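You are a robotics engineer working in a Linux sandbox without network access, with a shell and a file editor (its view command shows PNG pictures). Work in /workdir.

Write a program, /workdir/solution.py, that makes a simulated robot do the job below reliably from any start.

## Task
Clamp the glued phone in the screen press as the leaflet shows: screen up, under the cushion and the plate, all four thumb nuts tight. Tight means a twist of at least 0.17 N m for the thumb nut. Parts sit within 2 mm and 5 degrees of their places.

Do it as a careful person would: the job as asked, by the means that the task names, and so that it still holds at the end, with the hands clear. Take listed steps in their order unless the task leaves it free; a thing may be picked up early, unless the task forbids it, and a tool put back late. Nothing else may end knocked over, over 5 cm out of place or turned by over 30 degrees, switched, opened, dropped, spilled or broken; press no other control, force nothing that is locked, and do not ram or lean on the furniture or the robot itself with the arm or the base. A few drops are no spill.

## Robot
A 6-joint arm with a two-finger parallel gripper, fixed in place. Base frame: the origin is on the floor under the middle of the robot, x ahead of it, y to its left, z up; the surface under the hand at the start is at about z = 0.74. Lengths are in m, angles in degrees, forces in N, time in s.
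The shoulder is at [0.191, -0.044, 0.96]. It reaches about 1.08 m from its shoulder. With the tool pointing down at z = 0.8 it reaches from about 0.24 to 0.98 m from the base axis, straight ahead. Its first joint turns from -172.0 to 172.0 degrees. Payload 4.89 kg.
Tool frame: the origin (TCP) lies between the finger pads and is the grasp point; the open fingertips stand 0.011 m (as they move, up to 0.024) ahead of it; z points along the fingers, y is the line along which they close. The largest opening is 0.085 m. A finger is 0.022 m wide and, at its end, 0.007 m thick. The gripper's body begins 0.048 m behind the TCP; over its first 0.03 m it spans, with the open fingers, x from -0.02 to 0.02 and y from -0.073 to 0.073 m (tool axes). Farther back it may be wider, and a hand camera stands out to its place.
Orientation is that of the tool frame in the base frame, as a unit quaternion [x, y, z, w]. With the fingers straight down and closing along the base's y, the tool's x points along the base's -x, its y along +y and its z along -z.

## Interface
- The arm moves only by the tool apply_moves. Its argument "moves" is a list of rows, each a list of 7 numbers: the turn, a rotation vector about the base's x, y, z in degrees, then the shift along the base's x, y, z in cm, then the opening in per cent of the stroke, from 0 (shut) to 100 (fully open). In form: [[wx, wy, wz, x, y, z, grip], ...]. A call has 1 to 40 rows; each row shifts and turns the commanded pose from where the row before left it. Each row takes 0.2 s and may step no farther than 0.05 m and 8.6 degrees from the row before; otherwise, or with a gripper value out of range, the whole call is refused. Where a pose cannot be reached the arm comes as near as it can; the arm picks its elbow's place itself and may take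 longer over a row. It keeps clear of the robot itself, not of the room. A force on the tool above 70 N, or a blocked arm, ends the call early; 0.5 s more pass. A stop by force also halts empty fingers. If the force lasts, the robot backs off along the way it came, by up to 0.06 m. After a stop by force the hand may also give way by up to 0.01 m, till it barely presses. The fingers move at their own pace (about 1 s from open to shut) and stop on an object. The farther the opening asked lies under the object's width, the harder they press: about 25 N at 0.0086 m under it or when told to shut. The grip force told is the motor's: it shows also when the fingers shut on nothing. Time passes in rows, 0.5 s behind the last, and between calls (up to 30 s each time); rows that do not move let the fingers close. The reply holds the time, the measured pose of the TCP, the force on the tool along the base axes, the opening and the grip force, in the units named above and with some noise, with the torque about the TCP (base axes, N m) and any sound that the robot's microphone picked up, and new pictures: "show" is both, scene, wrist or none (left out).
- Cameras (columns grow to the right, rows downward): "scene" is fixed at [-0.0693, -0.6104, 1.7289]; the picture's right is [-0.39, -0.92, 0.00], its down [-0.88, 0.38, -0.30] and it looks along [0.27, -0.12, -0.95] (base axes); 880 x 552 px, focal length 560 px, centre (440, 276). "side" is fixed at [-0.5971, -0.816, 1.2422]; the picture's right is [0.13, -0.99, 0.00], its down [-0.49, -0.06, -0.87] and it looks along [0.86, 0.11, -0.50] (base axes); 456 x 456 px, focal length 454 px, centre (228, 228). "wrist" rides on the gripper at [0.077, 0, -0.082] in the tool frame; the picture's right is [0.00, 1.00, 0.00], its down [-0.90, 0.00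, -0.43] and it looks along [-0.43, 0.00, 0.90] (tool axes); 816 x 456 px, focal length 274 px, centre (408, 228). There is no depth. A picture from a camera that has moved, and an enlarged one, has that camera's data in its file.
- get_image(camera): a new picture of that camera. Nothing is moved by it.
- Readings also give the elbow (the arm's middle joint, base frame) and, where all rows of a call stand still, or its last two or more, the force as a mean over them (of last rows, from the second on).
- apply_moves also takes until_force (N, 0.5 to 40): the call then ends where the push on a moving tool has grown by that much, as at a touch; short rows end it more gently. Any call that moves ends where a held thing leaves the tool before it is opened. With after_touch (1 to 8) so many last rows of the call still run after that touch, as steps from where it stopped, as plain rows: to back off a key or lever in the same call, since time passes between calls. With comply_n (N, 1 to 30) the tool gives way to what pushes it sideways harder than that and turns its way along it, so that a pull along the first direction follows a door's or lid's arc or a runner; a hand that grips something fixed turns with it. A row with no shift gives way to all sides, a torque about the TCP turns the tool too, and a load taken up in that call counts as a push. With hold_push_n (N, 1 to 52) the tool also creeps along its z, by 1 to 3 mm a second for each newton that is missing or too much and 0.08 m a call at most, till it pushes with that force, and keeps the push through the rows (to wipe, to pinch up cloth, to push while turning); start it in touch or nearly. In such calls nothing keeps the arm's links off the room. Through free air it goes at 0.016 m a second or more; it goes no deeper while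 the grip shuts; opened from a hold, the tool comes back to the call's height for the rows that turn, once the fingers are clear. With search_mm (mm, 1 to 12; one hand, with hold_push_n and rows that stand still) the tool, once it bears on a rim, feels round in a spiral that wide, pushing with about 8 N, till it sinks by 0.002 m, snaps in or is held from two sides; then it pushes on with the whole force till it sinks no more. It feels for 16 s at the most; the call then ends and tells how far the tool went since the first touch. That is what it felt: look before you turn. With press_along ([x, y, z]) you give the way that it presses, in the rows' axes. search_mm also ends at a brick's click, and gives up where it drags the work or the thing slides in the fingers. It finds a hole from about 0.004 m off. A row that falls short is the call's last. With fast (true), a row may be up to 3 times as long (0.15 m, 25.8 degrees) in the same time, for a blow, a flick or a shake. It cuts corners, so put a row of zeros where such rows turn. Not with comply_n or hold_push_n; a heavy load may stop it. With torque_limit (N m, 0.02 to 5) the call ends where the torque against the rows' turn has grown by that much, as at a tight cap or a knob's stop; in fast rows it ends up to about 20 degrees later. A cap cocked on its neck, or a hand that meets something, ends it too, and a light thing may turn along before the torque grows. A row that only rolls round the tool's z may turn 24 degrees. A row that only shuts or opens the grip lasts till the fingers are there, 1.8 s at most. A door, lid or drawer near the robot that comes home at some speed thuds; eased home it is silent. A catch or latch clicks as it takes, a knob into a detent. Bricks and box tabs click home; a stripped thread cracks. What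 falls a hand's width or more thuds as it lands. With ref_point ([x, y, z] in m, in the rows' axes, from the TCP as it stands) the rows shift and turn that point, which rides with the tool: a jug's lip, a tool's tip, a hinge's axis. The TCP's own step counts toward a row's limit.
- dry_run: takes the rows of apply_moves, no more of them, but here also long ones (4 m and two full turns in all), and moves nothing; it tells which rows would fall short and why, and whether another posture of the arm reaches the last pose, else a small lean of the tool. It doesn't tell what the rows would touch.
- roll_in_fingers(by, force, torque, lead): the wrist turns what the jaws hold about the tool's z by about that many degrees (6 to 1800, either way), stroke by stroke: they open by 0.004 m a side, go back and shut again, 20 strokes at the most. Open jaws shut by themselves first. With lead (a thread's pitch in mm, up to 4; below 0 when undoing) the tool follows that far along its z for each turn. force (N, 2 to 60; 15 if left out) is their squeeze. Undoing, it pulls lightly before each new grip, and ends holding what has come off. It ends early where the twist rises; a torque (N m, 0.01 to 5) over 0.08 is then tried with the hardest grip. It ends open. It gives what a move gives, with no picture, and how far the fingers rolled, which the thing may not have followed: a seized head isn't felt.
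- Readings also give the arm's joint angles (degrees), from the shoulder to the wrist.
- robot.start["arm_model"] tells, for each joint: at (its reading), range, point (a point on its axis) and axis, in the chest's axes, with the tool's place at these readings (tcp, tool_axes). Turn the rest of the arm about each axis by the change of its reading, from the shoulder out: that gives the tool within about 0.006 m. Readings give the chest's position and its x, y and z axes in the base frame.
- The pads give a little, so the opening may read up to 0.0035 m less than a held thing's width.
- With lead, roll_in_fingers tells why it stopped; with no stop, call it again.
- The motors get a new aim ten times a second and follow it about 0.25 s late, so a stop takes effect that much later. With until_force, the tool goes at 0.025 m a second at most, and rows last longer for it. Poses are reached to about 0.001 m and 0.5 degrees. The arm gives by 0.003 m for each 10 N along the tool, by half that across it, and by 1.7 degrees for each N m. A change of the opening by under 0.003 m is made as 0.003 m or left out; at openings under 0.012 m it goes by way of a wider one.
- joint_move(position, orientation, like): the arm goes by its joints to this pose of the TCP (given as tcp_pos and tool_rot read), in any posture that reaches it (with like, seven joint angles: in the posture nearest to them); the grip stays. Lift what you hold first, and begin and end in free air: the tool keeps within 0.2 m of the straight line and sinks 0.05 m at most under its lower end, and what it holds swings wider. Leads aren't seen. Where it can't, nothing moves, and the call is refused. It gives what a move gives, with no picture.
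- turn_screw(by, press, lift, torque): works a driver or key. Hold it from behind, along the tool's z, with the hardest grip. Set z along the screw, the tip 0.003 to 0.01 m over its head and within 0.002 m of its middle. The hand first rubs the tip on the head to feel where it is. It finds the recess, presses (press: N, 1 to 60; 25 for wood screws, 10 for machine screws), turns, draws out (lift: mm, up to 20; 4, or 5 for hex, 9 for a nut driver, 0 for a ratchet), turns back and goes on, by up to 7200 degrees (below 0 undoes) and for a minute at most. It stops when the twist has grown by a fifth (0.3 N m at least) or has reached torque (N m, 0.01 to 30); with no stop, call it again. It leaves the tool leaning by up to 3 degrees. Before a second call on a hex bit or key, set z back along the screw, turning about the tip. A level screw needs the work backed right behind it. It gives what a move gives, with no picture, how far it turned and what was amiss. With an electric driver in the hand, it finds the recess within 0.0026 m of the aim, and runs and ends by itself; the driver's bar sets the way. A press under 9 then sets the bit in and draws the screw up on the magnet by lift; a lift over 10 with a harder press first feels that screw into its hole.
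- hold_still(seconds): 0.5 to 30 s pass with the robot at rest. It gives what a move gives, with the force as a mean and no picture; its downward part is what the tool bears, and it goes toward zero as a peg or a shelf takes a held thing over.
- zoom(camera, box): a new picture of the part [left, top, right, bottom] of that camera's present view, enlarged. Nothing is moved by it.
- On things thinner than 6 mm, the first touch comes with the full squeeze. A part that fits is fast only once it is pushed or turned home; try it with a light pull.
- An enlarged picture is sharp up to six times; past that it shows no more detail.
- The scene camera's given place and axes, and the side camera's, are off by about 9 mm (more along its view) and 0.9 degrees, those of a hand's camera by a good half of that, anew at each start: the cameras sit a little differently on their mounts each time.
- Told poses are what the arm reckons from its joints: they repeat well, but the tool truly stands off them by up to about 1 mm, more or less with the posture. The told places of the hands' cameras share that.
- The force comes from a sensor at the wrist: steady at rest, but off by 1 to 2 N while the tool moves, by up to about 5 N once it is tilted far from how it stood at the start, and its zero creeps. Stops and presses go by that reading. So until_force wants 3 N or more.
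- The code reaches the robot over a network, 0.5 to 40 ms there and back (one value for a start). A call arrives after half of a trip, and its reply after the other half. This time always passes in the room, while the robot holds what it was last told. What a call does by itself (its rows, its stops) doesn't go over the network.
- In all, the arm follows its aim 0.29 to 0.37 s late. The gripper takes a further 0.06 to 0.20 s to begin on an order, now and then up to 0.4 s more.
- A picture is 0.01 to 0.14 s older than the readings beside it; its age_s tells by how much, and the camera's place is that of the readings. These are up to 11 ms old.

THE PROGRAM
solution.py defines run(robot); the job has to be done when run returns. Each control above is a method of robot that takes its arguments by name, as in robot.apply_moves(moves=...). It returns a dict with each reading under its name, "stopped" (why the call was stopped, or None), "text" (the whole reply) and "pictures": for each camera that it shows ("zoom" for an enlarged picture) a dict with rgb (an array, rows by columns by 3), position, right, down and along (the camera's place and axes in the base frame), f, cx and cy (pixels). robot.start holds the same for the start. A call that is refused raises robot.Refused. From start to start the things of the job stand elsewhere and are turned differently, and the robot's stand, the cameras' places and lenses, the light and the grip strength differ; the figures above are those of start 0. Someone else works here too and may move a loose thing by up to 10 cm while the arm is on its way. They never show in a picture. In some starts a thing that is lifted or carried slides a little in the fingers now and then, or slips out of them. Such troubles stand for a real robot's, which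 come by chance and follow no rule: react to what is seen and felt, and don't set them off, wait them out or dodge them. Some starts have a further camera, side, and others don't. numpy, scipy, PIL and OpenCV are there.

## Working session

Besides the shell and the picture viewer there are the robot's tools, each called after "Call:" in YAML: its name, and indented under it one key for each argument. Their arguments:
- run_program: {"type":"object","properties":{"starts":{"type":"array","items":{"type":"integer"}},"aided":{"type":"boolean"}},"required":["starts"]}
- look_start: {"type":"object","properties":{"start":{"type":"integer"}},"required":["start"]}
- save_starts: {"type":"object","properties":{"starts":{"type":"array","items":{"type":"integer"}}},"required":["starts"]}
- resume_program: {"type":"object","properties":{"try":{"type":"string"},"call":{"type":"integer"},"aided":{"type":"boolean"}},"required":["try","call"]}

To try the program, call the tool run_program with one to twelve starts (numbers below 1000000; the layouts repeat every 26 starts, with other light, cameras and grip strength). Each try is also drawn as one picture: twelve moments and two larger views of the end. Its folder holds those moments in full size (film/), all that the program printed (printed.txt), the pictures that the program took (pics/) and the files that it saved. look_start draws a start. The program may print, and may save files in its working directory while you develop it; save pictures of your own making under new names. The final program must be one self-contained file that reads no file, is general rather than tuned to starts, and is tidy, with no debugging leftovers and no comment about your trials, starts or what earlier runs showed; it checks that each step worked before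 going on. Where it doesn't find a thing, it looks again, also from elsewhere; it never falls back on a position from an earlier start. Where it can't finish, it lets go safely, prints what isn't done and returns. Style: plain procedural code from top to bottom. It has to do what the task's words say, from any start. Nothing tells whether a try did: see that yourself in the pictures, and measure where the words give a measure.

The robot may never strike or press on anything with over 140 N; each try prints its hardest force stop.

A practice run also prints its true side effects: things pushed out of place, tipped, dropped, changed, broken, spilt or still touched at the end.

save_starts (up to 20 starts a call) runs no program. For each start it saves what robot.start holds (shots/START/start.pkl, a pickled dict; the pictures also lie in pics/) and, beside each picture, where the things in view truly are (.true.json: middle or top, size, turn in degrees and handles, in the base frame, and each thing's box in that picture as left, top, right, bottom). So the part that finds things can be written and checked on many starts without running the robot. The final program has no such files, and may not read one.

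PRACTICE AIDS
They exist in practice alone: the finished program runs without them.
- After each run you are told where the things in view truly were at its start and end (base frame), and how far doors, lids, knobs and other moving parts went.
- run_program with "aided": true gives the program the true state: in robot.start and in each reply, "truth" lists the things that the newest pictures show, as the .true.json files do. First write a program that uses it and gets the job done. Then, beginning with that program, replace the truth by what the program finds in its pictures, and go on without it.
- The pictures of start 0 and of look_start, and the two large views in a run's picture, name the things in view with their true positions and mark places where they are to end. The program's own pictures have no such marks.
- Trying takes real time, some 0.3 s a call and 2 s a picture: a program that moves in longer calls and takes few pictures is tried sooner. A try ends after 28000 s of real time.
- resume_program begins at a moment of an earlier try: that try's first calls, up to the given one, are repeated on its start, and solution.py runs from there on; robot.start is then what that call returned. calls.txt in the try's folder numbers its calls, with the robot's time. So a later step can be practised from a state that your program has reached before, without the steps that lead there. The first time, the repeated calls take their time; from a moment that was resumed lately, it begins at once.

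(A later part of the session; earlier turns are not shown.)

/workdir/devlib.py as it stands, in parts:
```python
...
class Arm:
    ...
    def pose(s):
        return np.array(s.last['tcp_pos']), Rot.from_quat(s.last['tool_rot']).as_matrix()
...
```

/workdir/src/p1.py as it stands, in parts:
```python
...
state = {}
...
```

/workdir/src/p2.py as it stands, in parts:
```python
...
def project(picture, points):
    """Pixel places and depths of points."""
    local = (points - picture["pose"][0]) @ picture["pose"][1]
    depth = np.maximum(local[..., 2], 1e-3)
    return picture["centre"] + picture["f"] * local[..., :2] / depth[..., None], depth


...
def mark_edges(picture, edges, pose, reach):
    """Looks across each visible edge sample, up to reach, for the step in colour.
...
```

```bash
cd /workdir && ls runs/008_start6 | head -100; cat runs/008_start6/log.txt | head -220
```

```text
calls.txt
film
film.png
log.txt
pics
printed.txt
solution.py
w001.jpg
w001.pkl
w002.jpg
w002.pkl
w003.jpg
w003.pkl
w004.jpg
w004.pkl
w005.jpg
w005.pkl
w006.jpg
w006.pkl
w007.jpg
w007.pkl
w008.jpg
w008.pkl
w009.jpg
w009.pkl
w010.jpg
w010.pkl
w011.jpg
w011.pkl
w012.jpg
w012.pkl
w013.jpg
w013.pkl
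w014.jpg
w014.pkl
w015.jpg
w015.pkl
w016.jpg
w016.pkl
w017.jpg
w017.pkl
w018.jpg
w018.pkl
w019.jpg
w019.pkl
w020.jpg
w020.pkl
w021.jpg
w021.pkl
w022.jpg
w022.pkl
w023.jpg
w023.pkl
w024.jpg
w024.pkl
w025.jpg
w025.pkl
w026.jpg
w026.pkl
w027.jpg
w027.pkl
w028.jpg
w028.pkl
w029.jpg
w029.pkl
w030.jpg
w030.pkl
w031.jpg
w031.pkl
w032.jpg
w032.pkl
w033.jpg
w033.pkl
w034.jpg
w034.pkl
w035.jpg
w035.pkl
w036.jpg
w036.pkl
w037.jpg
w037.pkl
w038.jpg
w038.pkl
w039.jpg
w039.pkl
w040.jpg
w040.pkl
w041.jpg
w041.pkl
w042.jpg
w042.pkl
w043.jpg
w043.pkl
w044.jpg
w044.pkl
w045.jpg
w045.pkl
w046.jpg
w046.pkl
w047.jpg
    0.0  survey
    0.0    sightings pic base [0.5355, -0.4357, 0.74] 0.5 -> [[0.9981 (0.4345,-0.4707,0.7400 y140.0 t0.0)]]
    0.0    sightings pic phone [0.5355, -0.4357, 0.74] 0.5 -> [[0.9694 (0.4475,-0.6677,0.7400 y30.0 t0.0)]]
    0.0    sightings pic cushion [0.5355, -0.4357, 0.74] 0.5 -> [[0.9061 (0.6845,-0.6317,0.7400 y100.0 t0.0)]]
    0.0    sightings pic plate [0.5355, -0.4357, 0.74] 0.5 -> [[0.9836 (0.5525,-0.2117,0.7400 y135.0 t0.0)] [0.5422 (0.6695,0.0133,0.7400 y60.0 t0.0)] [0.5165 (0.4415,-0.5387,0.7400 y140.0 t0.0)] [0.5059 (0.4235,-0.3977,0.7400 y140.0 t0.0)] [0.4929 (0.3995,-0.6917,0.7400 y120.0 t0.0)]]
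    0.0    sightings pic nut [0.5355, -0.4357, 0.74] 0.5 -> [[0.9726 (0.7010,-0.3122,0.7400 y0.0 t0.0)] [0.9711 (0.6920,-0.2582,0.7400 y0.0 t0.0)] [0.9494 (0.6560,-0.4352,0.7400 y0.0 t0.0)] [0.9486 (0.5930,-0.5222,0.7400 y0.0 t0.0)] [0.5207 (0.9410,-0.8042,0.7400 y0.0 t0.0)]]
    0.0    swing_to -60.51
   14.3  calibrate
   14.3    find base
   16.9      go (0.4345,-0.4707,0.8450 y140.0 t0.0) miss [ 0.3 -0.5 -0.2] 0.35 2.6s j7 -25 cl 0.383
   16.9      sightings pic1 base [0.4345, -0.4707, 0.74] 0.14 -> [[0.8018 (0.4325,-0.4707,0.7400 y140.0 t0.0)]]
   16.9      fit w1 e250 s1e-05 share 0.34 d [-3.1  0.9 -0. ] [-0.   0.  -1.1] (0.4342,-0.4734,0.7400 y138.9 t0.0)
   16.9      fit w1 e250 s0.02 share 0.97 d [ 0.1 -0.1 -5.1] [ 0.   0.1 -1.5] (0.4342,-0.4732,0.7349 y137.4 t0.1)
   16.9    <- (0.4342,-0.4732,0.7349 y137.4 t0.1)
   20.3    go (0.4342,-0.4732,0.8800 y115.5 t0.0) miss [-0.2  0.6  0.1] 0.14 3.4s j7 0 cl 0.384
   20.3    fit w2 e250 s0.02 share 0.98 d [-0.6 -0.9 -4.7] [-0.2 -0.2 -0.1] (0.4352,-0.4730,0.7353 y137.4 t0.3)
   24.7    go (0.4103,-0.5215,0.8400 y-8.4 t0.0) miss [-0.2 -1.   0.1] 0.31 4.4s j7 120 cl 0.376
   24.7    fit w3 e250 s0.02 share 0.84 d [-7.9 -0.3 -4.2] [-0.6 -0.1 -0.1] (0.4402,-0.4784,0.7358 y137.3 t0.6)
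   30.5    go (0.4224,-0.5258,0.8400 y142.5 t0.0) miss [-1.1 -0.5 -1. ] 0.34 4.9s j7 -30 cl 0.391
   30.5    fit w4 e250 s0.02 share 0.93 d [-0.6  0.3 -4.8] [ 0.3 -0.3  0.1] (0.4345,-0.4738,0.7352 y137.5 t0.4)
   34.9    go (0.4342,-0.4732,0.8400 y-124.5 t0.0) miss [0.7 0.  0.3] 0.23 3.4s j7 -120 cl 0.368
   34.9    fit w5 e250 s0.02 share 0.92 d [-2.1  1.7 -4.9] [0.4 0.1 0. ] (0.4346,-0.4759,0.7351 y137.4 t0.4)
   34.9    mount [-0.74  2.65 -3.72 -4.26  1.51  4.95] bench 0.74 (0.4358,-0.4749,0.7400 y137.2 t0.0)
   36.4    go (0.4358,-0.4749,0.8450 y-124.6 t0.0) miss [0.2 0.2 0.3] 0.24 1.5s j7 -120 cl 0.369
   37.6    go (0.4358,-0.4749,0.8209 y-124.6 t0.0) miss [-1.1 -0.1 -0.6] 0.24 1.2s j7 -120 cl 0.360
   40.5    send 11 {'until_force': 4.0} (0.4361,-0.4749,0.7892 y-124.5 t0.3) F [-0.4, -0.4, 0.2] w 0.0 
   43.3    send 17 {'until_force': 4.0} (0.4360,-0.4746,0.7811 y-124.5 t0.3) F [-0.3, -0.7, 0.8] w 0.0 stopped in row 11: the force on the tool changed by as much as was ask
   44.4    mount [-0.75  2.81 -4.07 -4.27  1.52  4.93] bench 0.74038 (0.4358,-0.4749,0.7404 y137.2 t0.0)
   44.4  put_in phone
   44.4    ready_press
   44.4    find phone
   47.8      go (0.4475,-0.6677,0.8454 y-150.0 t0.0) miss [ 0.3 -0.2 -0.4] 0.43 2.1s j7 -100 cl 0.373
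   47.8      sightings pic6 phone [0.4475, -0.6677, 0.74] 0.14 -> [[0.9899 (0.4495,-0.6717,0.7404 y30.0 t0.0)]]
   47.8      fit w6 e126 s1e-05 share 0.70 d [-1.  -0.2 -0. ] [-0.   0.  -0.7] (0.4486,-0.6724,0.7404 y29.3 t0.0)
   47.8      fit w6 e126 s0.02 share 0.96 d [ 0.2  0.3 -2. ] [ 0.2 -1.2 -0.1] (0.4487,-0.6720,0.7384 y29.2 t1.2)
   47.8    <- (0.4487,-0.6720,0.7384 y29.2 t1.2)
   47.8    pick phone (0.4487,-0.6720,0.7384 y29.2 t1.2) [[0 0 0] [0 0 0.012] [0 0 -0.012] [180 0 0] [180 0 0.012] [180 0 -0.012]]
   49.8      go (0.4484,-0.6722,0.8454 y-150.8 t1.2) miss [-0.1  0.1 -0.2] 0.23 2.0s j7 -100 cl 0.374
   55.0      go (0.4484,-0.6722,0.7799 y-150.8 t1.2) miss [0.4 0.7 0.7] 0.4 5.2s j7 -99 cl 0.354
   55.0      fit w7 e126 s1e-05 share 0.83 d [-0.1  0.2  0. ] [ 0.  -0.   0.1] (0.4486,-0.6719,0.7384 y29.3 t1.2)
   60.0      go (0.4482,-0.6721,0.7799 y-150.7 t1.2) miss [ 0.1  0.3 -0.3] 0.39 5.0s j7 -99 cl 0.354
   62.9      send 11 {'until_force': 4.0} (0.4479,-0.6719,0.7585 y-150.7 t1.2) F [-0.3, 0.5, 0.2] w 0.0732 
   66.6    place phone
   69.7      go (0.3541,-0.5628,0.8454 y137.2 t0.0) miss [-0.1 -0.2  0.1] 0.27 3.1s j7 -32 cl 0.422
   69.7      fit w8 e126 s0.002 share 0.98 d [ 0.7 -0.4  0.4] [ 0.  -0.9 -0. ] (0.3538,-0.5622,0.8248 y136.9 t0.7)
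   69.7      held (0.0006,0.0004,0.0208 y0.0 t0.9) w 0.0592
   69.7      fit w8 e250 s1e-05 share 0.72 d [-1.1  0.1 -0. ] [ 0.  0. -0.] (0.4364,-0.4757,0.7404 y137.1 t0.0)
   69.7      lower_onto (0.4358,-0.4749,0.7572 y137.2 t0.0) 0.033
   71.7        go (0.4357,-0.4753,0.8454 y137.2 t0.9) miss [ 0.5 -0.3 -0.1] 0.41 2.0s j7 -22 cl 0.347
   75.5        send 16 {'until_force': 4.0} (0.4359,-0.4751,0.7994 y137.1 t1.0) F [0.2, 0.0, -1.1] w 0.0592 
   80.5        go (0.4357,-0.4753,0.7982 y137.2 t0.9) miss [-0.6  0.1  0.4] 0.24 5.0s j7 -22 cl 0.339
   85.9        send 25 {'until_force': 4.0} (0.4357,-0.4752,0.7765 y137.1 t1.2) F [-0.5, -0.1, 0.7] w 0.0592 stopped in row 24: the force on the tool changed by as much as was ask
   85.9      <- True
   86.9    is_seated phone
   86.9      look_at_press
   89.4        go (0.4358,-0.4749,0.8454 y137.2 t0.0) miss [-0.4 -0.  -0.1] 0.14 1.2s j7 -22 cl 0.380
   89.4        fit w9 e190 s1e-05 share 0.96 d [ 0.5  0.1 -0. ] [-0.  0.  0.] (0.4353,-0.4746,0.7404 y137.2 t0.0)
   89.4      <- pic9
   89.4      fit w9 e126 s0.003 share 0.76 d [-0.4 -0.3 -1.2] [ 0.1  1.  -0.1] (0.4358,-0.4746,0.7559 y137.0 t1.0)
   89.4    <- True
   89.4  put_in cushion
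   89.4    ready_press
   89.4    find cushion
   92.0      go (0.6845,-0.6317,0.8454 y100.0 t0.0) miss [0.9 0.3 0.3] 0.26 2.6s j7 26 cl 0.138
   92.0      sightings pic10 cushion [0.6845, -0.6317, 0.74] 0.14 -> [[0.9864 (0.6845,-0.6337,0.7404 y100.0 t0.0)]]
   92.0      fit w10 e126 s1e-05 share 1.00 d [0.  0.3 0. ] [-0.  -0.  -0.1] (0.6842,-0.6337,0.7404 y99.9 t0.0)
   92.0    <- (0.6842,-0.6337,0.7404 y99.9 t0.0)
   92.0    pick cushion (0.6842,-0.6337,0.7404 y99.9 t0.0) [[0 0 0] [0 0 0.012] [0 0 -0.012] [180 0 0] [180 0 0.012] [180 0 -0.012]]
   94.0      go (0.6842,-0.6337,0.8454 y99.9 t0.0) miss [-0.1 -0.7 -0.3] 0.37 2.0s j7 26 cl 0.138
   98.0      go (0.6842,-0.6337,0.7811 y99.9 t0.0) miss [-0.3 -0.3  0.1] 0.34 4.0s j7 26 cl 0.106
   98.0      fit w11 e126 s1e-05 share 1.00 d [ 0.2  0.2 -0. ] [-0. -0. -0.] (0.6840,-0.6336,0.7404 y99.9 t0.0)
  103.0      go (0.6840,-0.6336,0.7811 y99.9 t0.0) miss [-0.4 -0.2 -0. ] 0.29 5.0s j7 26 cl 0.106
  105.7      send 10 {'until_force': 4.0} (0.6836,-0.6338,0.7606 y99.7 t0.2) F [-0.1, -0.3, 0.3] w 0.0724 
  109.6    place cushion
  112.7      go (0.5169,-0.3866,0.8454 y137.2 t0.0) miss [ 0.4  0.2 -0.4] 0.43 3.1s j7 -10 cl 0.273
  112.7      fit w12 e126 s0.002 share 0.95 d [-1.  -0.4 -4.1] [-0.   0.1  0.3] (0.5181,-0.3865,0.8199 y137.1 t0.3)
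  112.7      held (-0.0010,0.0004,0.0250 y-0.3 t0.1) w 0.0572
  112.7      fit w12 e190 s1e-05 share 0.67 d [ 1.3 -1.  -0. ] [-0.   0.  -0.2] (0.4351,-0.4730,0.7404 y137.0 t0.0)
  112.7      lower_onto (0.4353,-0.4746,0.7672 y137.2 t0.0) 0.033
  114.8        go (0.4344,-0.4742,0.8454 y136.8 t0.1) miss [-0.5 -0.5  0.2] 0.28 2.1s j7 -21 cl 0.346
  118.5        send 15 {'until_force': 4.0} (0.4343,-0.4744,0.8019 y136.9 t0.4) F [0.1, -0.5, -0.3] w 0.0572 
  123.5        go (0.4344,-0.4742,0.8024 y136.8 t0.1) miss [ 0.1 -0.3  0.1] 0.28 5.0s j7 -21 cl 0.339
  127.2        send 15 {'until_force': 4.0} (0.4344,-0.4746,0.7884 y136.9 t0.3) F [-0.3, 0.0, 2.2] w 0.0572 
  127.2      <- True
  128.4    is_seated cushion
  128.4      look_at_press
  130.7        go (0.4353,-0.4746,0.8454 y137.2 t0.0) miss [0.1 0.3 0. ] 0.54 1.2s j7 -22 cl 0.380
  130.7        fit w13 e190 s1e-05 share 0.96 d [-0.1  0.2 -0. ] [-0.  0.  0.] (0.4353,-0.4748,0.7404 y137.2 t0.0)
  130.7      <- pic13
  130.7      fit w13 e126 s0.003 share 0.95 d [ 0.6 -0.   0.4] [-0.  -0.  -0.3] (0.4349,-0.4744,0.7676 y136.9 t0.1)
  130.7    <- True
  130.7  put_in plate
  130.7    ready_press
  130.7    find plate
  133.3      go (0.5525,-0.2117,0.8454 y135.0 t0.0) miss [-0.2 -0.5  0.3] 0.16 2.6s j7 7 cl 0.286
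  133.3      sightings pic14 plate [0.5525, -0.2117, 0.74] 0.14 -> [[0.9985 (0.5485,-0.2237,0.7404 y135.0 t0.0)] [0.43 (0.4225,-0.3857,0.7404 y135.0 t0.0)]]
  133.3      fit w14 e208 s1e-05 share 0.84 d [ 4.1 -0.8 -0. ] [ 0.  -0.   0.3] (0.5461,-0.2202,0.7404 y135.3 t0.0)
  133.3    <- (0.5461,-0.2202,0.7404 y135.3 t0.0)
  133.3    pick plate (0.5461,-0.2202,0.7404 y135.3 t0.0) [[0 0 0]]
  135.3      go (0.5461,-0.2202,0.8454 y135.3 t0.0) miss [-0.1  0.2 -0.4] 0.16 2.0s j7 6 cl 0.291
  136.6      go (0.5461,-0.2202,0.8085 y135.3 t0.0) miss [ 0.2 -0.1 -0.1] 0.16 1.3s j7 6 cl 0.275
  136.6      fit w15 e208 s1e-05 share 0.79 d [-0.1  0.1 -0. ] [-0.  -0.  -0.1] (0.5461,-0.2204,0.7404 y135.2 t0.0)
  137.9      go (0.5461,-0.2204,0.8085 y135.2 t0.0) miss [0.2 0.1 0. ] 0.39 1.3s j7 6 cl 0.275
  142.0      send 17 {'until_force': 4.0} (0.5464,-0.2206,0.7764 y135.4 t0.5) F [0.2, 0.0, 0.3] w 0.0396 
  145.1    place plate
  147.1      go (0.5441,-0.3574,0.8454 y137.2 t0.0) miss [-0.2 -0.1 -0.2] 0.4 2.0s j7 -6 cl 0.215
  147.1      fit w16 e208 s0.002 share 0.90 d [-0.8 -0.5 -1.2] [-0.   0.2 -0.2] (0.5446,-0.3572,0.8080 y136.4 t0.3)
  147.1      held (-0.0007,0.0005,0.0373 y0.2 t0.2) w 0.018
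  147.1      fit w16 e190 s1e-05 share 0.68 d [ 1.8 -0.3 -0. ] [-0.   0.  -0.1] (0.4341,-0.4734,0.7404 y137.1 t0.0)
  147.1      lower_onto (0.4353,-0.4748,0.7762 y137.2 t0.0) 0.053
  149.5        go (0.4345,-0.4748,0.8454 y137.5 t0.2) miss [0.3 0.3 0.2] 0.65 2.4s j7 -22 cl 0.314
  150.9        send 4 {'until_force': 4.0} (0.4349,-0.4754,0.8344 y137.3 t0.1) F [0.3, 0.2, -1.2] w 0.018 
  154.7        go (0.4345,-0.4748,0.8347 y137.5 t0.2) miss [0.3 0.2 0. ] 0.27 3.8s j7 -22 cl 0.312
  160.3        send 26 {'until_force': 4.0} (0.4349,-0.4745,0.8131 y137.4 t0.2) F [-0.3, -0.5, -1.7] w 0.018 stopped in row 26: the force on the tool changed by as much as was ask
  160.3      <- True
  161.6    is_seated plate
  161.6      look_at_press
  163.9        go (0.4353,-0.4748,0.8454 y137.2 t0.0) miss [-0.3 -0.4 -0.3] 0.26 1.2s j7 -22 cl 0.380
  163.9        fit w17 e172 s1e-05 share 0.74 d [ 0.1 -0.  -0. ] [ 0.  -0.  -0.5] (0.4352,-0.4747,0.7404 y136.7 t0.0)
  163.9      <- pic17
  163.9      fit w17 e70 s0.003 share 1.00 d [-0.9 -0.3 -2.2] [0.  0.1 0.1] (0.4361,-0.4751,0.7740 y136.8 t0.1)
  163.9    <- True
  163.9  put_nut_on 0
  163.9    look_at_press
  165.2      go (0.4352,-0.4747,0.8454 y136.7 t0.0) miss [-0.3 -0.3  0.8] 0.19 1.3s j7 -21 cl 0.380
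  165.2      fit w18 e172 s1e-05 share 0.72 d [ 0.1 -0.1 -0. ] [ 0. -0. -0.] (0.4352,-0.4746,0.7404 y136.7 t0.0)
  165.2    <- pic18
  165.2    ready_press
  165.2    find nut
  167.8      go (0.7010,-0.3122,0.8454 y150.0 t0.0) miss [0.4 1.1 0. ] 0.41 2.6s j7 -7 cl 0.163
  167.8      sightings pic19 nut [0.701, -0.3122, 0.74] 0.14 -> [[0.9994 (0.6885,-0.2627,0.7404 y0.0 t0.0)] [0.9912 (0.6965,-0.3147,0.7404 y0.0 t0.0)] [0.9816 (0.6505,-0.4367,0.7404 y0.0 t0.0)]]
  167.8      fit w19 e72 s1e-05 share 1.00 d [-0.1 -0.4  0. ] [ 0.   0.  -0.5] (0.6964,-0.3151,0.7404 y-0.5 t0.0)
  167.8    <- (0.6964,-0.3151,0.7404 y-0.5 t0.0)
  167.8    pick nut (0.6964,-0.3151,0.7404 y0.0 t0.0) [[0 0 0] [15 0 0] [30 0 0] [45 0 0] [60 0 0] [75 0 0]]
  169.3      go (0.6964,-0.3151,0.8454 y150.0 t0.0) miss [-0.2 -0.8 -0.2] 0.23 1.5s j7 -7 cl 0.166
  174.5      go (0.6964,-0.3151,0.7915 y150.0 t0.0) miss [ 0.2  0.1 -0.2] 0.16 5.2s j7 -7 cl 0.139
  174.5      fit w20 e72 s1e-05 share 0.00 d [0. 0. 0.] [0. 0. 0.] (0.6964,-0.3151,0.7404 y0.0 t0.0)
  174.5      fit w20 e72 s0.02 share 0.00 d [0. 0. 0.] [0. 0. 0.] (0.6964,-0.3151,0.7404 y0.0 t0.0)
  174.5      !! pick Mishap('the nut is no longer where it was seen')
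  174.5    !! put_nut_on Mishap('the nut is no longer where it was seen')
  174.5  make_safe
  176.8  look_at_press
  179.3    go (0.4352,-0.4746,0.8454 y136.7 t0.0) miss [-0.   0.1 -0.7] 0.36 2.5s j7 -21 cl 0.380
  179.3    fit w21 e172 s1e-05 share 0.74 d [ 0.2 -0.2 -0. ] [ 0. -0. -0.] (0.4352,-0.4743,0.7404 y136.7 t0.0)
  179.3  <- pic21
  179.3  put_nut_on 0
  179.3    look_at_press
  180.6      go (0.4352,-0.4743,0.8454 y136.7 t0.0) miss [ 0.1 -0.   0.4] 0.21 1.3s j7 -21 cl 0.380
  180.6      fit w22 e172 s1e-05 share 0.63 d [-0.2  0.  -0. ] [ 0. -0.  0.] (0.4353,-0.4744,0.7404 y136.7 t0.0)
  180.6    <- pic22
  180.6    ready_press
  180.6    find nut
  183.2      go (0.6964,-0.3151,0.8454 y149.5 t0.0) miss [ 0.   0.2 -0.6] 0.32 2.6s j7 -7 cl 0.166
  183.2      sightings pic23 nut [0.6964, -0.3151, 0.7404] 0.14 -> [[0.9981 (0.6579,-0.3696,0.7404 y0.0 t0.0)] [0.995 (0.6899,-0.2616,0.7404 y0.0 t0.0)] [0.9909 (0.6519,-0.4356,0.7404 y0.0 t0.0)]]
  183.2      fit w23 e72 s1e-05 share 0.92 d [-1.4 -0.7  0. ] [ 0.   0.  -1.1] (0.6885,-0.2623,0.7404 y-1.1 t0.0)
  183.2    <- (0.6885,-0.2623,0.7404 y-1.1 t0.0)
  183.2    pick nut (0.6885,-0.2623,0.7404 y0.0 t0.0) [[0 0 0] [15 0 0] [30 0 0] [45 0 0] [60 0 0] [75 0 0]]
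  184.9      go (0.6885,-0.2623,0.8454 y150.0 t0.0) miss [ 0.3 -0.5  0.3] 0.23 1.7s j7 -4 cl 0.176
  190.1      go (0.6885,-0.2623,0.7915 y150.0 t0.0) miss [ 0.6  0.6 -0.2] 0.26 5.2s j7 -4 cl 0.149
  190.1      fit w24 e72 s1e-05 share 0.96 d [-0.8  0.3 -0. ] [0.  0.  2.2] (0.6876,-0.2620,0.7404 y2.2 t0.0)
  195.1      go (0.6876,-0.2620,0.7915 y150.0 t0.0) miss [-0.5  0.4  0. ] 0.12 5.0s j7 -4 cl 0.149
  198.2      send 12 {'until_force': 4.0} (0.6880,-0.2620,0.7671 y150.0 t0.1) F [-0.4, -0.5, 0.3] w 0.0384 
  201.3    start_nut 0
  205.3      go (0.3544,-0.3870,0.8454 y-91.7 t0.0) miss [0.2 0.1 0.1] 0.57 4.0s j7 -157 cl 0.442
  205.3      fit w25 e72 s0.002 share 1.00 d [-1.5 -0.4 -1.4] [ 0.1  0.2 -0. ] (0.3542,-0.3852,0.8175 y-91.5 t0.7)
  205.3      held (-0.0011,0.0004,0.0282 y0.0 t0.2) w 0.0248
  205.3      fit w26 e20 s1e-05 share 0.75 d [-0.6 -2.3  0. ] [0.  0.  3.9] (0.3517,-0.4593,0.7404 y3.9 t0.0)
  205.3      lower_onto (0.3517,-0.4593,0.7899 y-91.7 t0.0) 0.053
  207.1        go (0.3521,-0.4604,0.8454 y-91.7 t0.2) miss [0.1 0.4 0.2] 0.49 1.8s j7 -160 cl 0.440
  209.2        send 7 {'until_force': 4.0} (0.3524,-0.4606,0.8254 y-91.9 t0.2) F [0.0, -0.2, -0.1] w 0.0248 
  214.2        go (0.3521,-0.4604,0.8256 y-91.7 t0.2) miss [-0.5 -0.3  0.2] 0.46 5.0s j7 -160 cl 0.434
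  216.5        send 12 {'until_force': 4.0} (0.3519,-0.4605,0.8192 y-91.5 t0.2) F [0.5, -0.2, -0.8] w 0.0248 stopped in row 9: the force on the tool changed by as much as was aske
  216.5      <- True
  225.2      send 40 {'hold_push_n': 4} (0.3527,-0.4601,0.8160 y-51.8 t0.2) F [2.3, 0.8, 5.5] w 0.0248 
  227.7      send 9 {'until_force': 3.0} (0.3528,-0.4601,0.8160 y-51.8 t0.3) F [-0.5, 0.5, 0.0] w 0.0248 stopped in row 9: the force on the tool changed by as much as was aske
  228.9      go (0.3527,-0.4601,0.8160 y-51.8 t0.2) miss [0.1 0.  0. ] 0.13 1.2s j7 160 cl 0.444
  230.2    run_down 0
  238.7      go (0.3517,-0.4593,0.8166 y-91.8 t0.0) miss [-0.4  0.3  0.4] 0.43 5.0s j7 -160 cl 0.432
  244.2      send 14 {'torque_limit': 0.1} (0.3519,-0.4592,0.8159 y-52.0 t0.2) F [0.5, -0.4, 2.9] w 0.0244 
  251.2      go (0.3517,-0.4593,0.8157 y-91.8 t0.0) miss [0.1 0.2 0.5] 0.19 2.5s j7 -160 cl 0.432
  256.6      send 14 {'torque_limit': 0.1} (0.3520,-0.4590,0.8145 y-52.2 t0.5) F [-0.4, -3.2, 0.5] w 0.0248 
  263.6      go (0.3517,-0.4593,0.8148 y-91.8 t0.0) miss [-0.1 -0.4 -0.1] 0.19 2.5s j7 -160 cl 0.432
  268.9      send 14 {'torque_limit': 0.1} (0.3524,-0.4595,0.8141 y-52.1 t0.1) F [3.3, 0.0, 3.3] w 0.0248 
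  278.8      go (0.3517,-0.4593,0.8139 y-91.8 t0.0) miss [ 0.4  0.6 -0.4] 0.37 5.0s j7 -160 cl 0.431
  284.7      send 14 {'torque_limit': 0.1} (0.3518,-0.4590,0.8127 y-51.4 t0.3) F [1.3, -0.8, 0.5] w 0.024 
  290.7      go (0.3517,-0.4593,0.8130 y-91.8 t0.0) miss [ 0.2  0.4 -0.3] 0.25 1.3s j7 -160 cl 0.431
  295.4      send 14 {'torque_limit': 0.1} (0.3520,-0.4592,0.8119 y-51.4 t0.1) F [1.1, -0.2, 0.5] w 0.0248 
  296.4  put_nut_on 1
  296.4    look_at_press
  298.9      go (0.4353,-0.4744,0.8454 y-43.3 t0.0) miss [-0.  -0.4  0.2] 0.23 1.4s j7 159 cl 0.374
  298.9      fit w27 e172 s1e-05 share 0.62 d [ 1.   0.3 -0. ] [-0.   0.   0.6] (0.4344,-0.4740,0.7404 y137.3 t0.0)
  298.9    <- pic27
  298.9    ready_press
  298.9    find nut
  301.1      go (0.6560,-0.4352,0.8454 y-30.0 t0.0) miss [-0.4  0.4  0.3] 0.21 2.2s j7 163 cl 0.177
  301.1      sightings pic28 nut [0.656, -0.4352, 0.74] 0.14 -> [[0.9933 (0.5915,-0.5237,0.7404 y0.0 t0.0)] [0.9907 (0.6535,-0.4377,0.7404 y0.0 t0.0)]]
  301.1      fit w28 e72 s1e-05 share 0.73 d [-0.8  0.9  0. ] [-0.  -0.   1.4] (0.6526,-0.4368,0.7404 y1.4 t0.0)
  301.1    <- (0.6526,-0.4368,0.7404 y1.4 t0.0)
  301.1    pick nut (0.6526,-0.4368,0.7404 y0.0 t0.0) [[0 0 0] [15 0 0] [30 0 0] [45 0 0] [60 0 0] [75 0 0]]
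  302.5      go (0.6526,-0.4368,0.8454 y-30.0 t0.0) miss [-0.3 -0.1  0.2] 0.38 1.4s j7 163 cl 0.179
  307.8      go (0.6526,-0.4368,0.7915 y-30.0 t0.0) miss [-0.1 -0.8  0.4] 0.29 5.3s j7 163 cl 0.153
  307.8      fit w29 e72 s1e-05 share 1.00 d [ 0.4 -0.4 -0. ] [0.  0.  1.1] (0.6530,-0.4372,0.7404 y1.1 t0.0)
  311.6      go (0.6530,-0.4372,0.7915 y-30.0 t0.0) miss [ 0.4  0.1 -0.1] 0.37 3.8s j7 163 cl 0.152
  314.6      send 12 {'until_force': 4.0} (0.6537,-0.4378,0.7681 y-29.8 t0.1) F [-0.1, -0.1, 0.3] w 0.0396 
  317.7      !! pick Mishap('the nut slipped out of the fingers')
  317.7    !! put_nut_on Mishap('the nut slipped out of the fingers')
  317.7  make_safe
  319.8  look_at_press
  321.8    go (0.4344,-0.4740,0.8454 y-42.7 t0.0) miss [0.1 0.2 0.3] 0.35 2.0s j7 158 cl 0.375
  321.8    fit w30 e172 s1e-05 share 0.61 d [ 0.  -0.2 -0. ] [-0.  0.  0.] (0.4345,-0.4739,0.7404 y137.3 t0.0)
  321.8  <- pic30
  321.8  put_nut_on 1
  321.8    look_at_press
  323.2      go (0.4345,-0.4739,0.8454 y-42.7 t0.0) miss [ 0.3 -0.8  0.1] 0.4 1.4s j7 158 cl 0.375
  323.2      fit w31 e172 s1e-05 share 0.60 d [ 0.1  0.  -0. ] [-0.   0.   0.1] (0.4344,-0.4738,0.7404 y137.4 t0.0)
  323.2    <- pic31
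  323.2    ready_press
  323.2    find nut
  325.3      go (0.6534,-0.4372,0.8454 y-29.8 t0.0) miss [-0.1  0.8  0.2] 0.28 2.1s j7 163 cl 0.179
  325.3      sightings pic32 nut [0.6534, -0.4372, 0.7404] 0.14 -> [[0.9883 (0.5909,-0.5237,0.7404 y0.0 t0.0)] [0.8124 (0.6529,-0.4377,0.7404 y0.0 t0.0)]]
```

View /workdir/runs/008_start6/film.png

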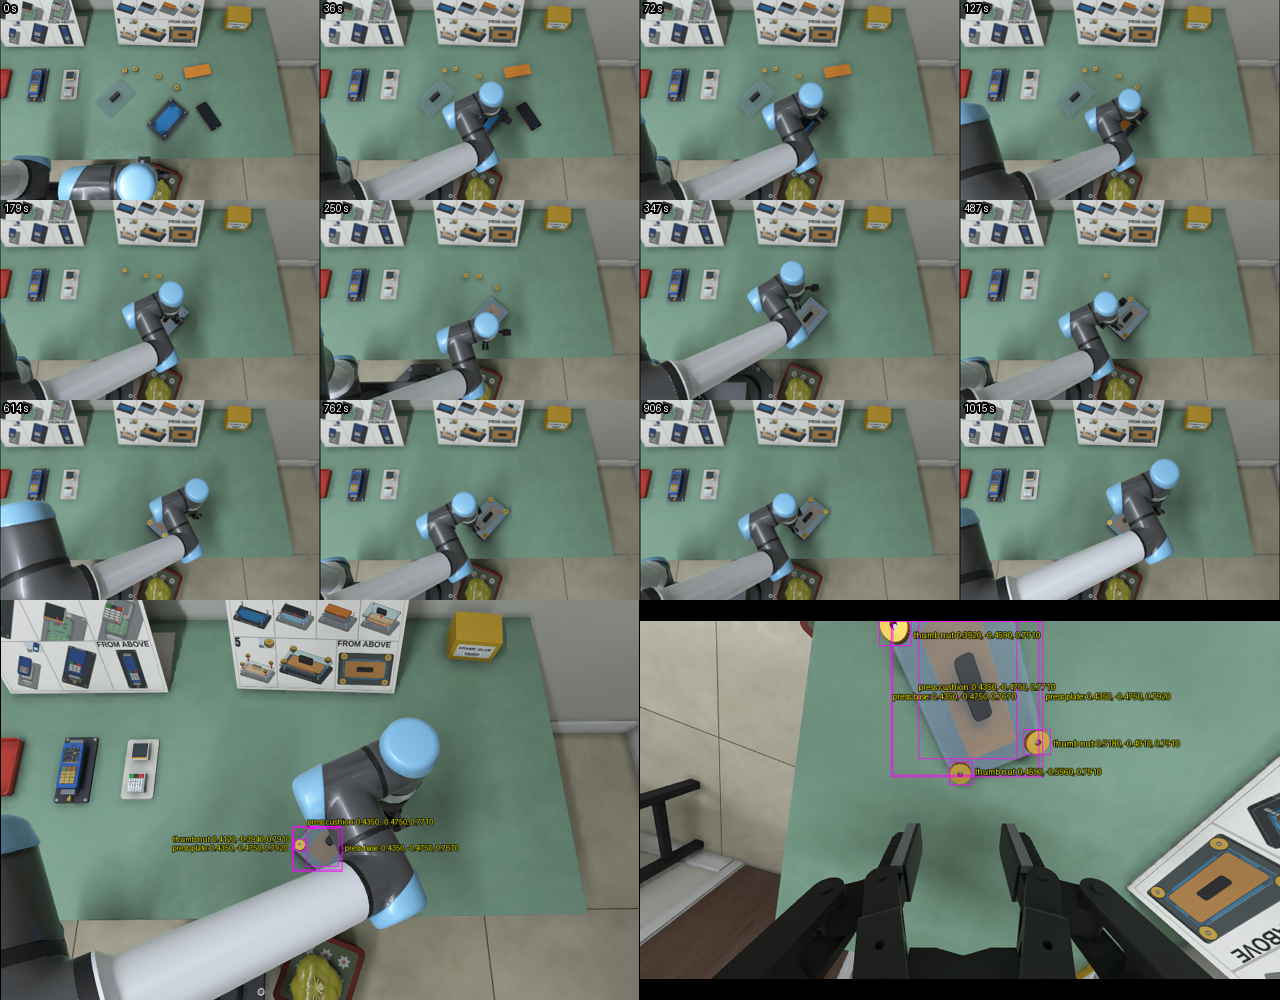

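```bash
cd /workdir && cat t3.py t6.py survey2.py
```

```text
import pickle,json,sys,time
exec(open('src/p1.py').read()+open('src/p2.py').read())
s=pickle.load(open('shots/6/start.pkl','rb'))
tp=(np.array(s['tcp_pos']),Rotation.from_quat(s['tool_rot']).as_matrix())
state.update(bench=.74,hub=np.array([.06,0,.96]),done=[],boards=[],mount=compose(invert(tp),picture_from(s['pictures']['wrist'])['pose']))
state['outline']=np.array([[-2,-2],[2,-2],[2,2],[-2,2]],np.float32)
ERR=np.array([-1.5,2.8,-4.3,-4.5,5.5,-5.3])*1e-3
def load(f,opening=.0853,err=ERR):
    d=pickle.load(open(f+'.pkl','rb')); d['rgb']=cv2.imread(f+'.png')[...,::-1]
    p=picture_from(d); p['tool']=(d['tcp'],d['R']); p['opening']=opening; p['raw']=p['pose']; p['pose']=nudged(p['pose'],err); return p
def overlay(pic,edges,pose,reach=.001):
    im=pic['rgb'][...,::-1].astype(np.uint8).copy()
    sm,px,ac,fo=mark_edges(pic,edges,pose,reach)
    ex=project(pic,pose[0]+sm@pose[1].T)[0]
    for e,p,f in zip(ex,px,fo):
        cv2.circle(im,tuple(((e-.5)*16).astype(int)),24,(0,255,0) if f else (0,0,255),-1,cv2.LINE_AA,4)
    return im
def show(L,cols=2,sc=1):
    while len(L)%cols: L.append(L[0]*0)
    im=np.vstack([np.hstack(L[i:i+cols]) for i in range(0,len(L),cols)])
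    cv2.imwrite('v/a.jpg',cv2.resize(im,None,fx=sc,fy=sc,interpolation=cv2.INTER_AREA))
if __name__=='__main__':
  rng=np.random.default_rng(0); L=[]
  for kind,files,c,y in (('base',[f'base{i}' for i in range(8)],(.4356,-.4749),-42.2),('phone',['phon0','phon1'],(.449,-.673),-150),('cushion',['cush0','cush1'],(.684,-.634),101),('plate',['plat0','plat1'],(.546,-.222),-44),('nut',['nuts0','nuts1'],(.592,-.525),0)):
    for f in files:
        pic=load('runs/004_start6/'+f); out=[]
        E=PLATE_WHOLE if kind=='plate' else EDGES[kind]
        t0=time.time()
        for k in range(6):
            g=lying(np.array(c)+rng.normal(0,.002 if kind!='nut' else .001,2),y+rng.normal(0,2))
            p,sh=fit(pic,E,g,ON_BENCH,.006 if kind!='nut' else .003); out.append([*(p[0][:2]-c)*1e3,wrap(bearing(p[1][:,0])-y),sh])
        out=np.array(out); print(f,np.median(out,0).round(2),np.ptp(out,axis=0).round(2),round((time.time()-t0)/6,2),[(round(float(a),2),np.round((b[0][:2]-c)*1e3,1),round(float(bearing(b[1][:,0])))) for a,b in sightings(pic,kind,c,.05)][:1])
        if f[-1] in '0' or f=='base2': L.append(overlay(pic,E,p))
  show(L,2,.8)
import pickle,types
exec(open('src/p1.py').read()+open('src/p2.py').read()+open('src/p3.py').read()+open('src/p4.py').read())
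S=[pickle.load(open(f'shots/{i}/start.pkl','rb')) for i in range(26)]
for a in (1,6):
    begin(types.SimpleNamespace(start=S[a]))
    for b in (0,1,7,18):
        p=pose_at(S[b]['joint angles']); print(a,b,np.round(p[0]-S[b]['tcp_pos'],4),np.round(rotation_between(p[1],Rotation.from_quat(S[b]['tool_rot']).as_matrix()),2),np.round(arm_for(p)[:2],1),S[b]['joint angles'][0::6])
print([np.round(compose(invert((np.array(s['tcp_pos']),Rotation.from_quat(s['tool_rot']).as_matrix())),picture_from(s['pictures']['wrist'])['pose'])[0],4).tolist() for s in S[:8]])
print(pose_at([0,*TUCKED,0]))
import pickle,json,numpy as np,cv2
sizes=set()
for i in range(40):
    s=pickle.load(open(f'shots/{i}/start.pkl','rb'))
    th={}
    for cam in ('scene','side','wrist'):
        try: t=json.load(open(f'shots/{i}/pics/000_{cam}.true.json'))
        except: continue
        for x in t['things']: th[(x['name'],tuple(x['centre']))]=x
    o=[]
    ax=np.array(s['arm_model']['point'][0][:2])
    for (n,c),x in th.items():
        if n.split()[0] in('press','glued','thumb'):
            sizes.add((n,tuple(x['size']),tuple(x['foot_top_z']),x['tilt']))
            d=np.array(c[:2])-ax
            o.append(f"{n.split()[1][:3]} {np.hypot(*d):.3f}@{np.degrees(np.arctan2(d[1],d[0])):.0f}" + (f"/{(x['yaw']-np.degrees(np.arctan2(d[1],d[0]))+90)%180-90:.0f}" if 'nut' not in n else ''))
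    P=np.array(s['arm_model']['point'])
    print(i,ax,len(s['pictures']),' '.join(o))
print(sizes)
```

```bash
cd /workdir && cat > tw.py <<'EOF'
import pickle,json,sys,time,glob
exec(''.join(open(f'src/p{i}.py').read() for i in (1,2,3,4)))
def load(run,n):
    d,st=pickle.load(open(f'runs/{run}/w{n:03d}.pkl','rb'))
    state.clear(); state.update(st); state['reading']={'gripper_width':d['opening']}
    d['rgb']=cv2.imread(f'runs/{run}/w{n:03d}.jpg')[...,::-1].astype(np.float32); d.pop('layers',None); return d
def overlay(pic,edges,pose,reach=.001,im=None):
    if im is None: im=pic['rgb'][...,::-1].astype(np.uint8).copy()
    sm,px,ac,fo=mark_edges(pic,edges,pose,reach)
    ex=project(pic,pose[0]+sm@pose[1].T)[0]
    for e,p,f in zip(ex,px,fo):
        cv2.circle(im,tuple(((e-.5)*16).astype(int)),20,(0,255,0) if f else (0,0,255),-1,cv2.LINE_AA,4)
    return im
def show(L,cols=2,sc=1,name='v/a.jpg'):
    L=[cv2.resize(x,(816,456)) for x in L]
    while len(L)%cols: L.append(L[0]*0)
    im=np.vstack([np.hstack(L[i:i+cols]) for i in range(0,len(L),cols)])
    cv2.imwrite(name,cv2.resize(im,None,fx=sc,fy=sc,interpolation=cv2.INTER_AREA))
def raw(p): return p['rgb'][...,::-1].astype(np.uint8).copy()
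EOF
python3 - <<'EOF'
exec(open('/workdir/tw.py').read())
R='008_start6'
L=[]
for n in (6,7,8,9,12,16): L.append(raw(load(R,n)))
show(L,2,1)
L=[]
for n in (17,25,26,35,40,45): L.append(raw(load(R,n)))
show(L,2,1,'v/b.jpg')
EOF
python3 survey2.py | tail -1; cat runs/008_start6/printed.txt; grep -n "truly\|true" -r runs/008_start6/printed.txt | head
```

```text
{('thumb nut', (0.025, 0.025, 0.015), (0.74, 0.755), 0), ('glued phone', (0.136, 0.059, 0.01), (0.74, 0.75), 0), ('press plate', (0.172, 0.112, 0.032), (0.74, 0.772), 0), ('press cushion', (0.136, 0.059, 0.009), (0.74, 0.749), 0), ('press base', (0.18, 0.112, 0.053), (0.74, 0.793), 0)}
Mishap: the nut is no longer where it was seen.
Mishap: the nut slipped out of the fingers.
The phone is clamped and all four nuts are tight.
sim 1015s real 1698s pics 57
```

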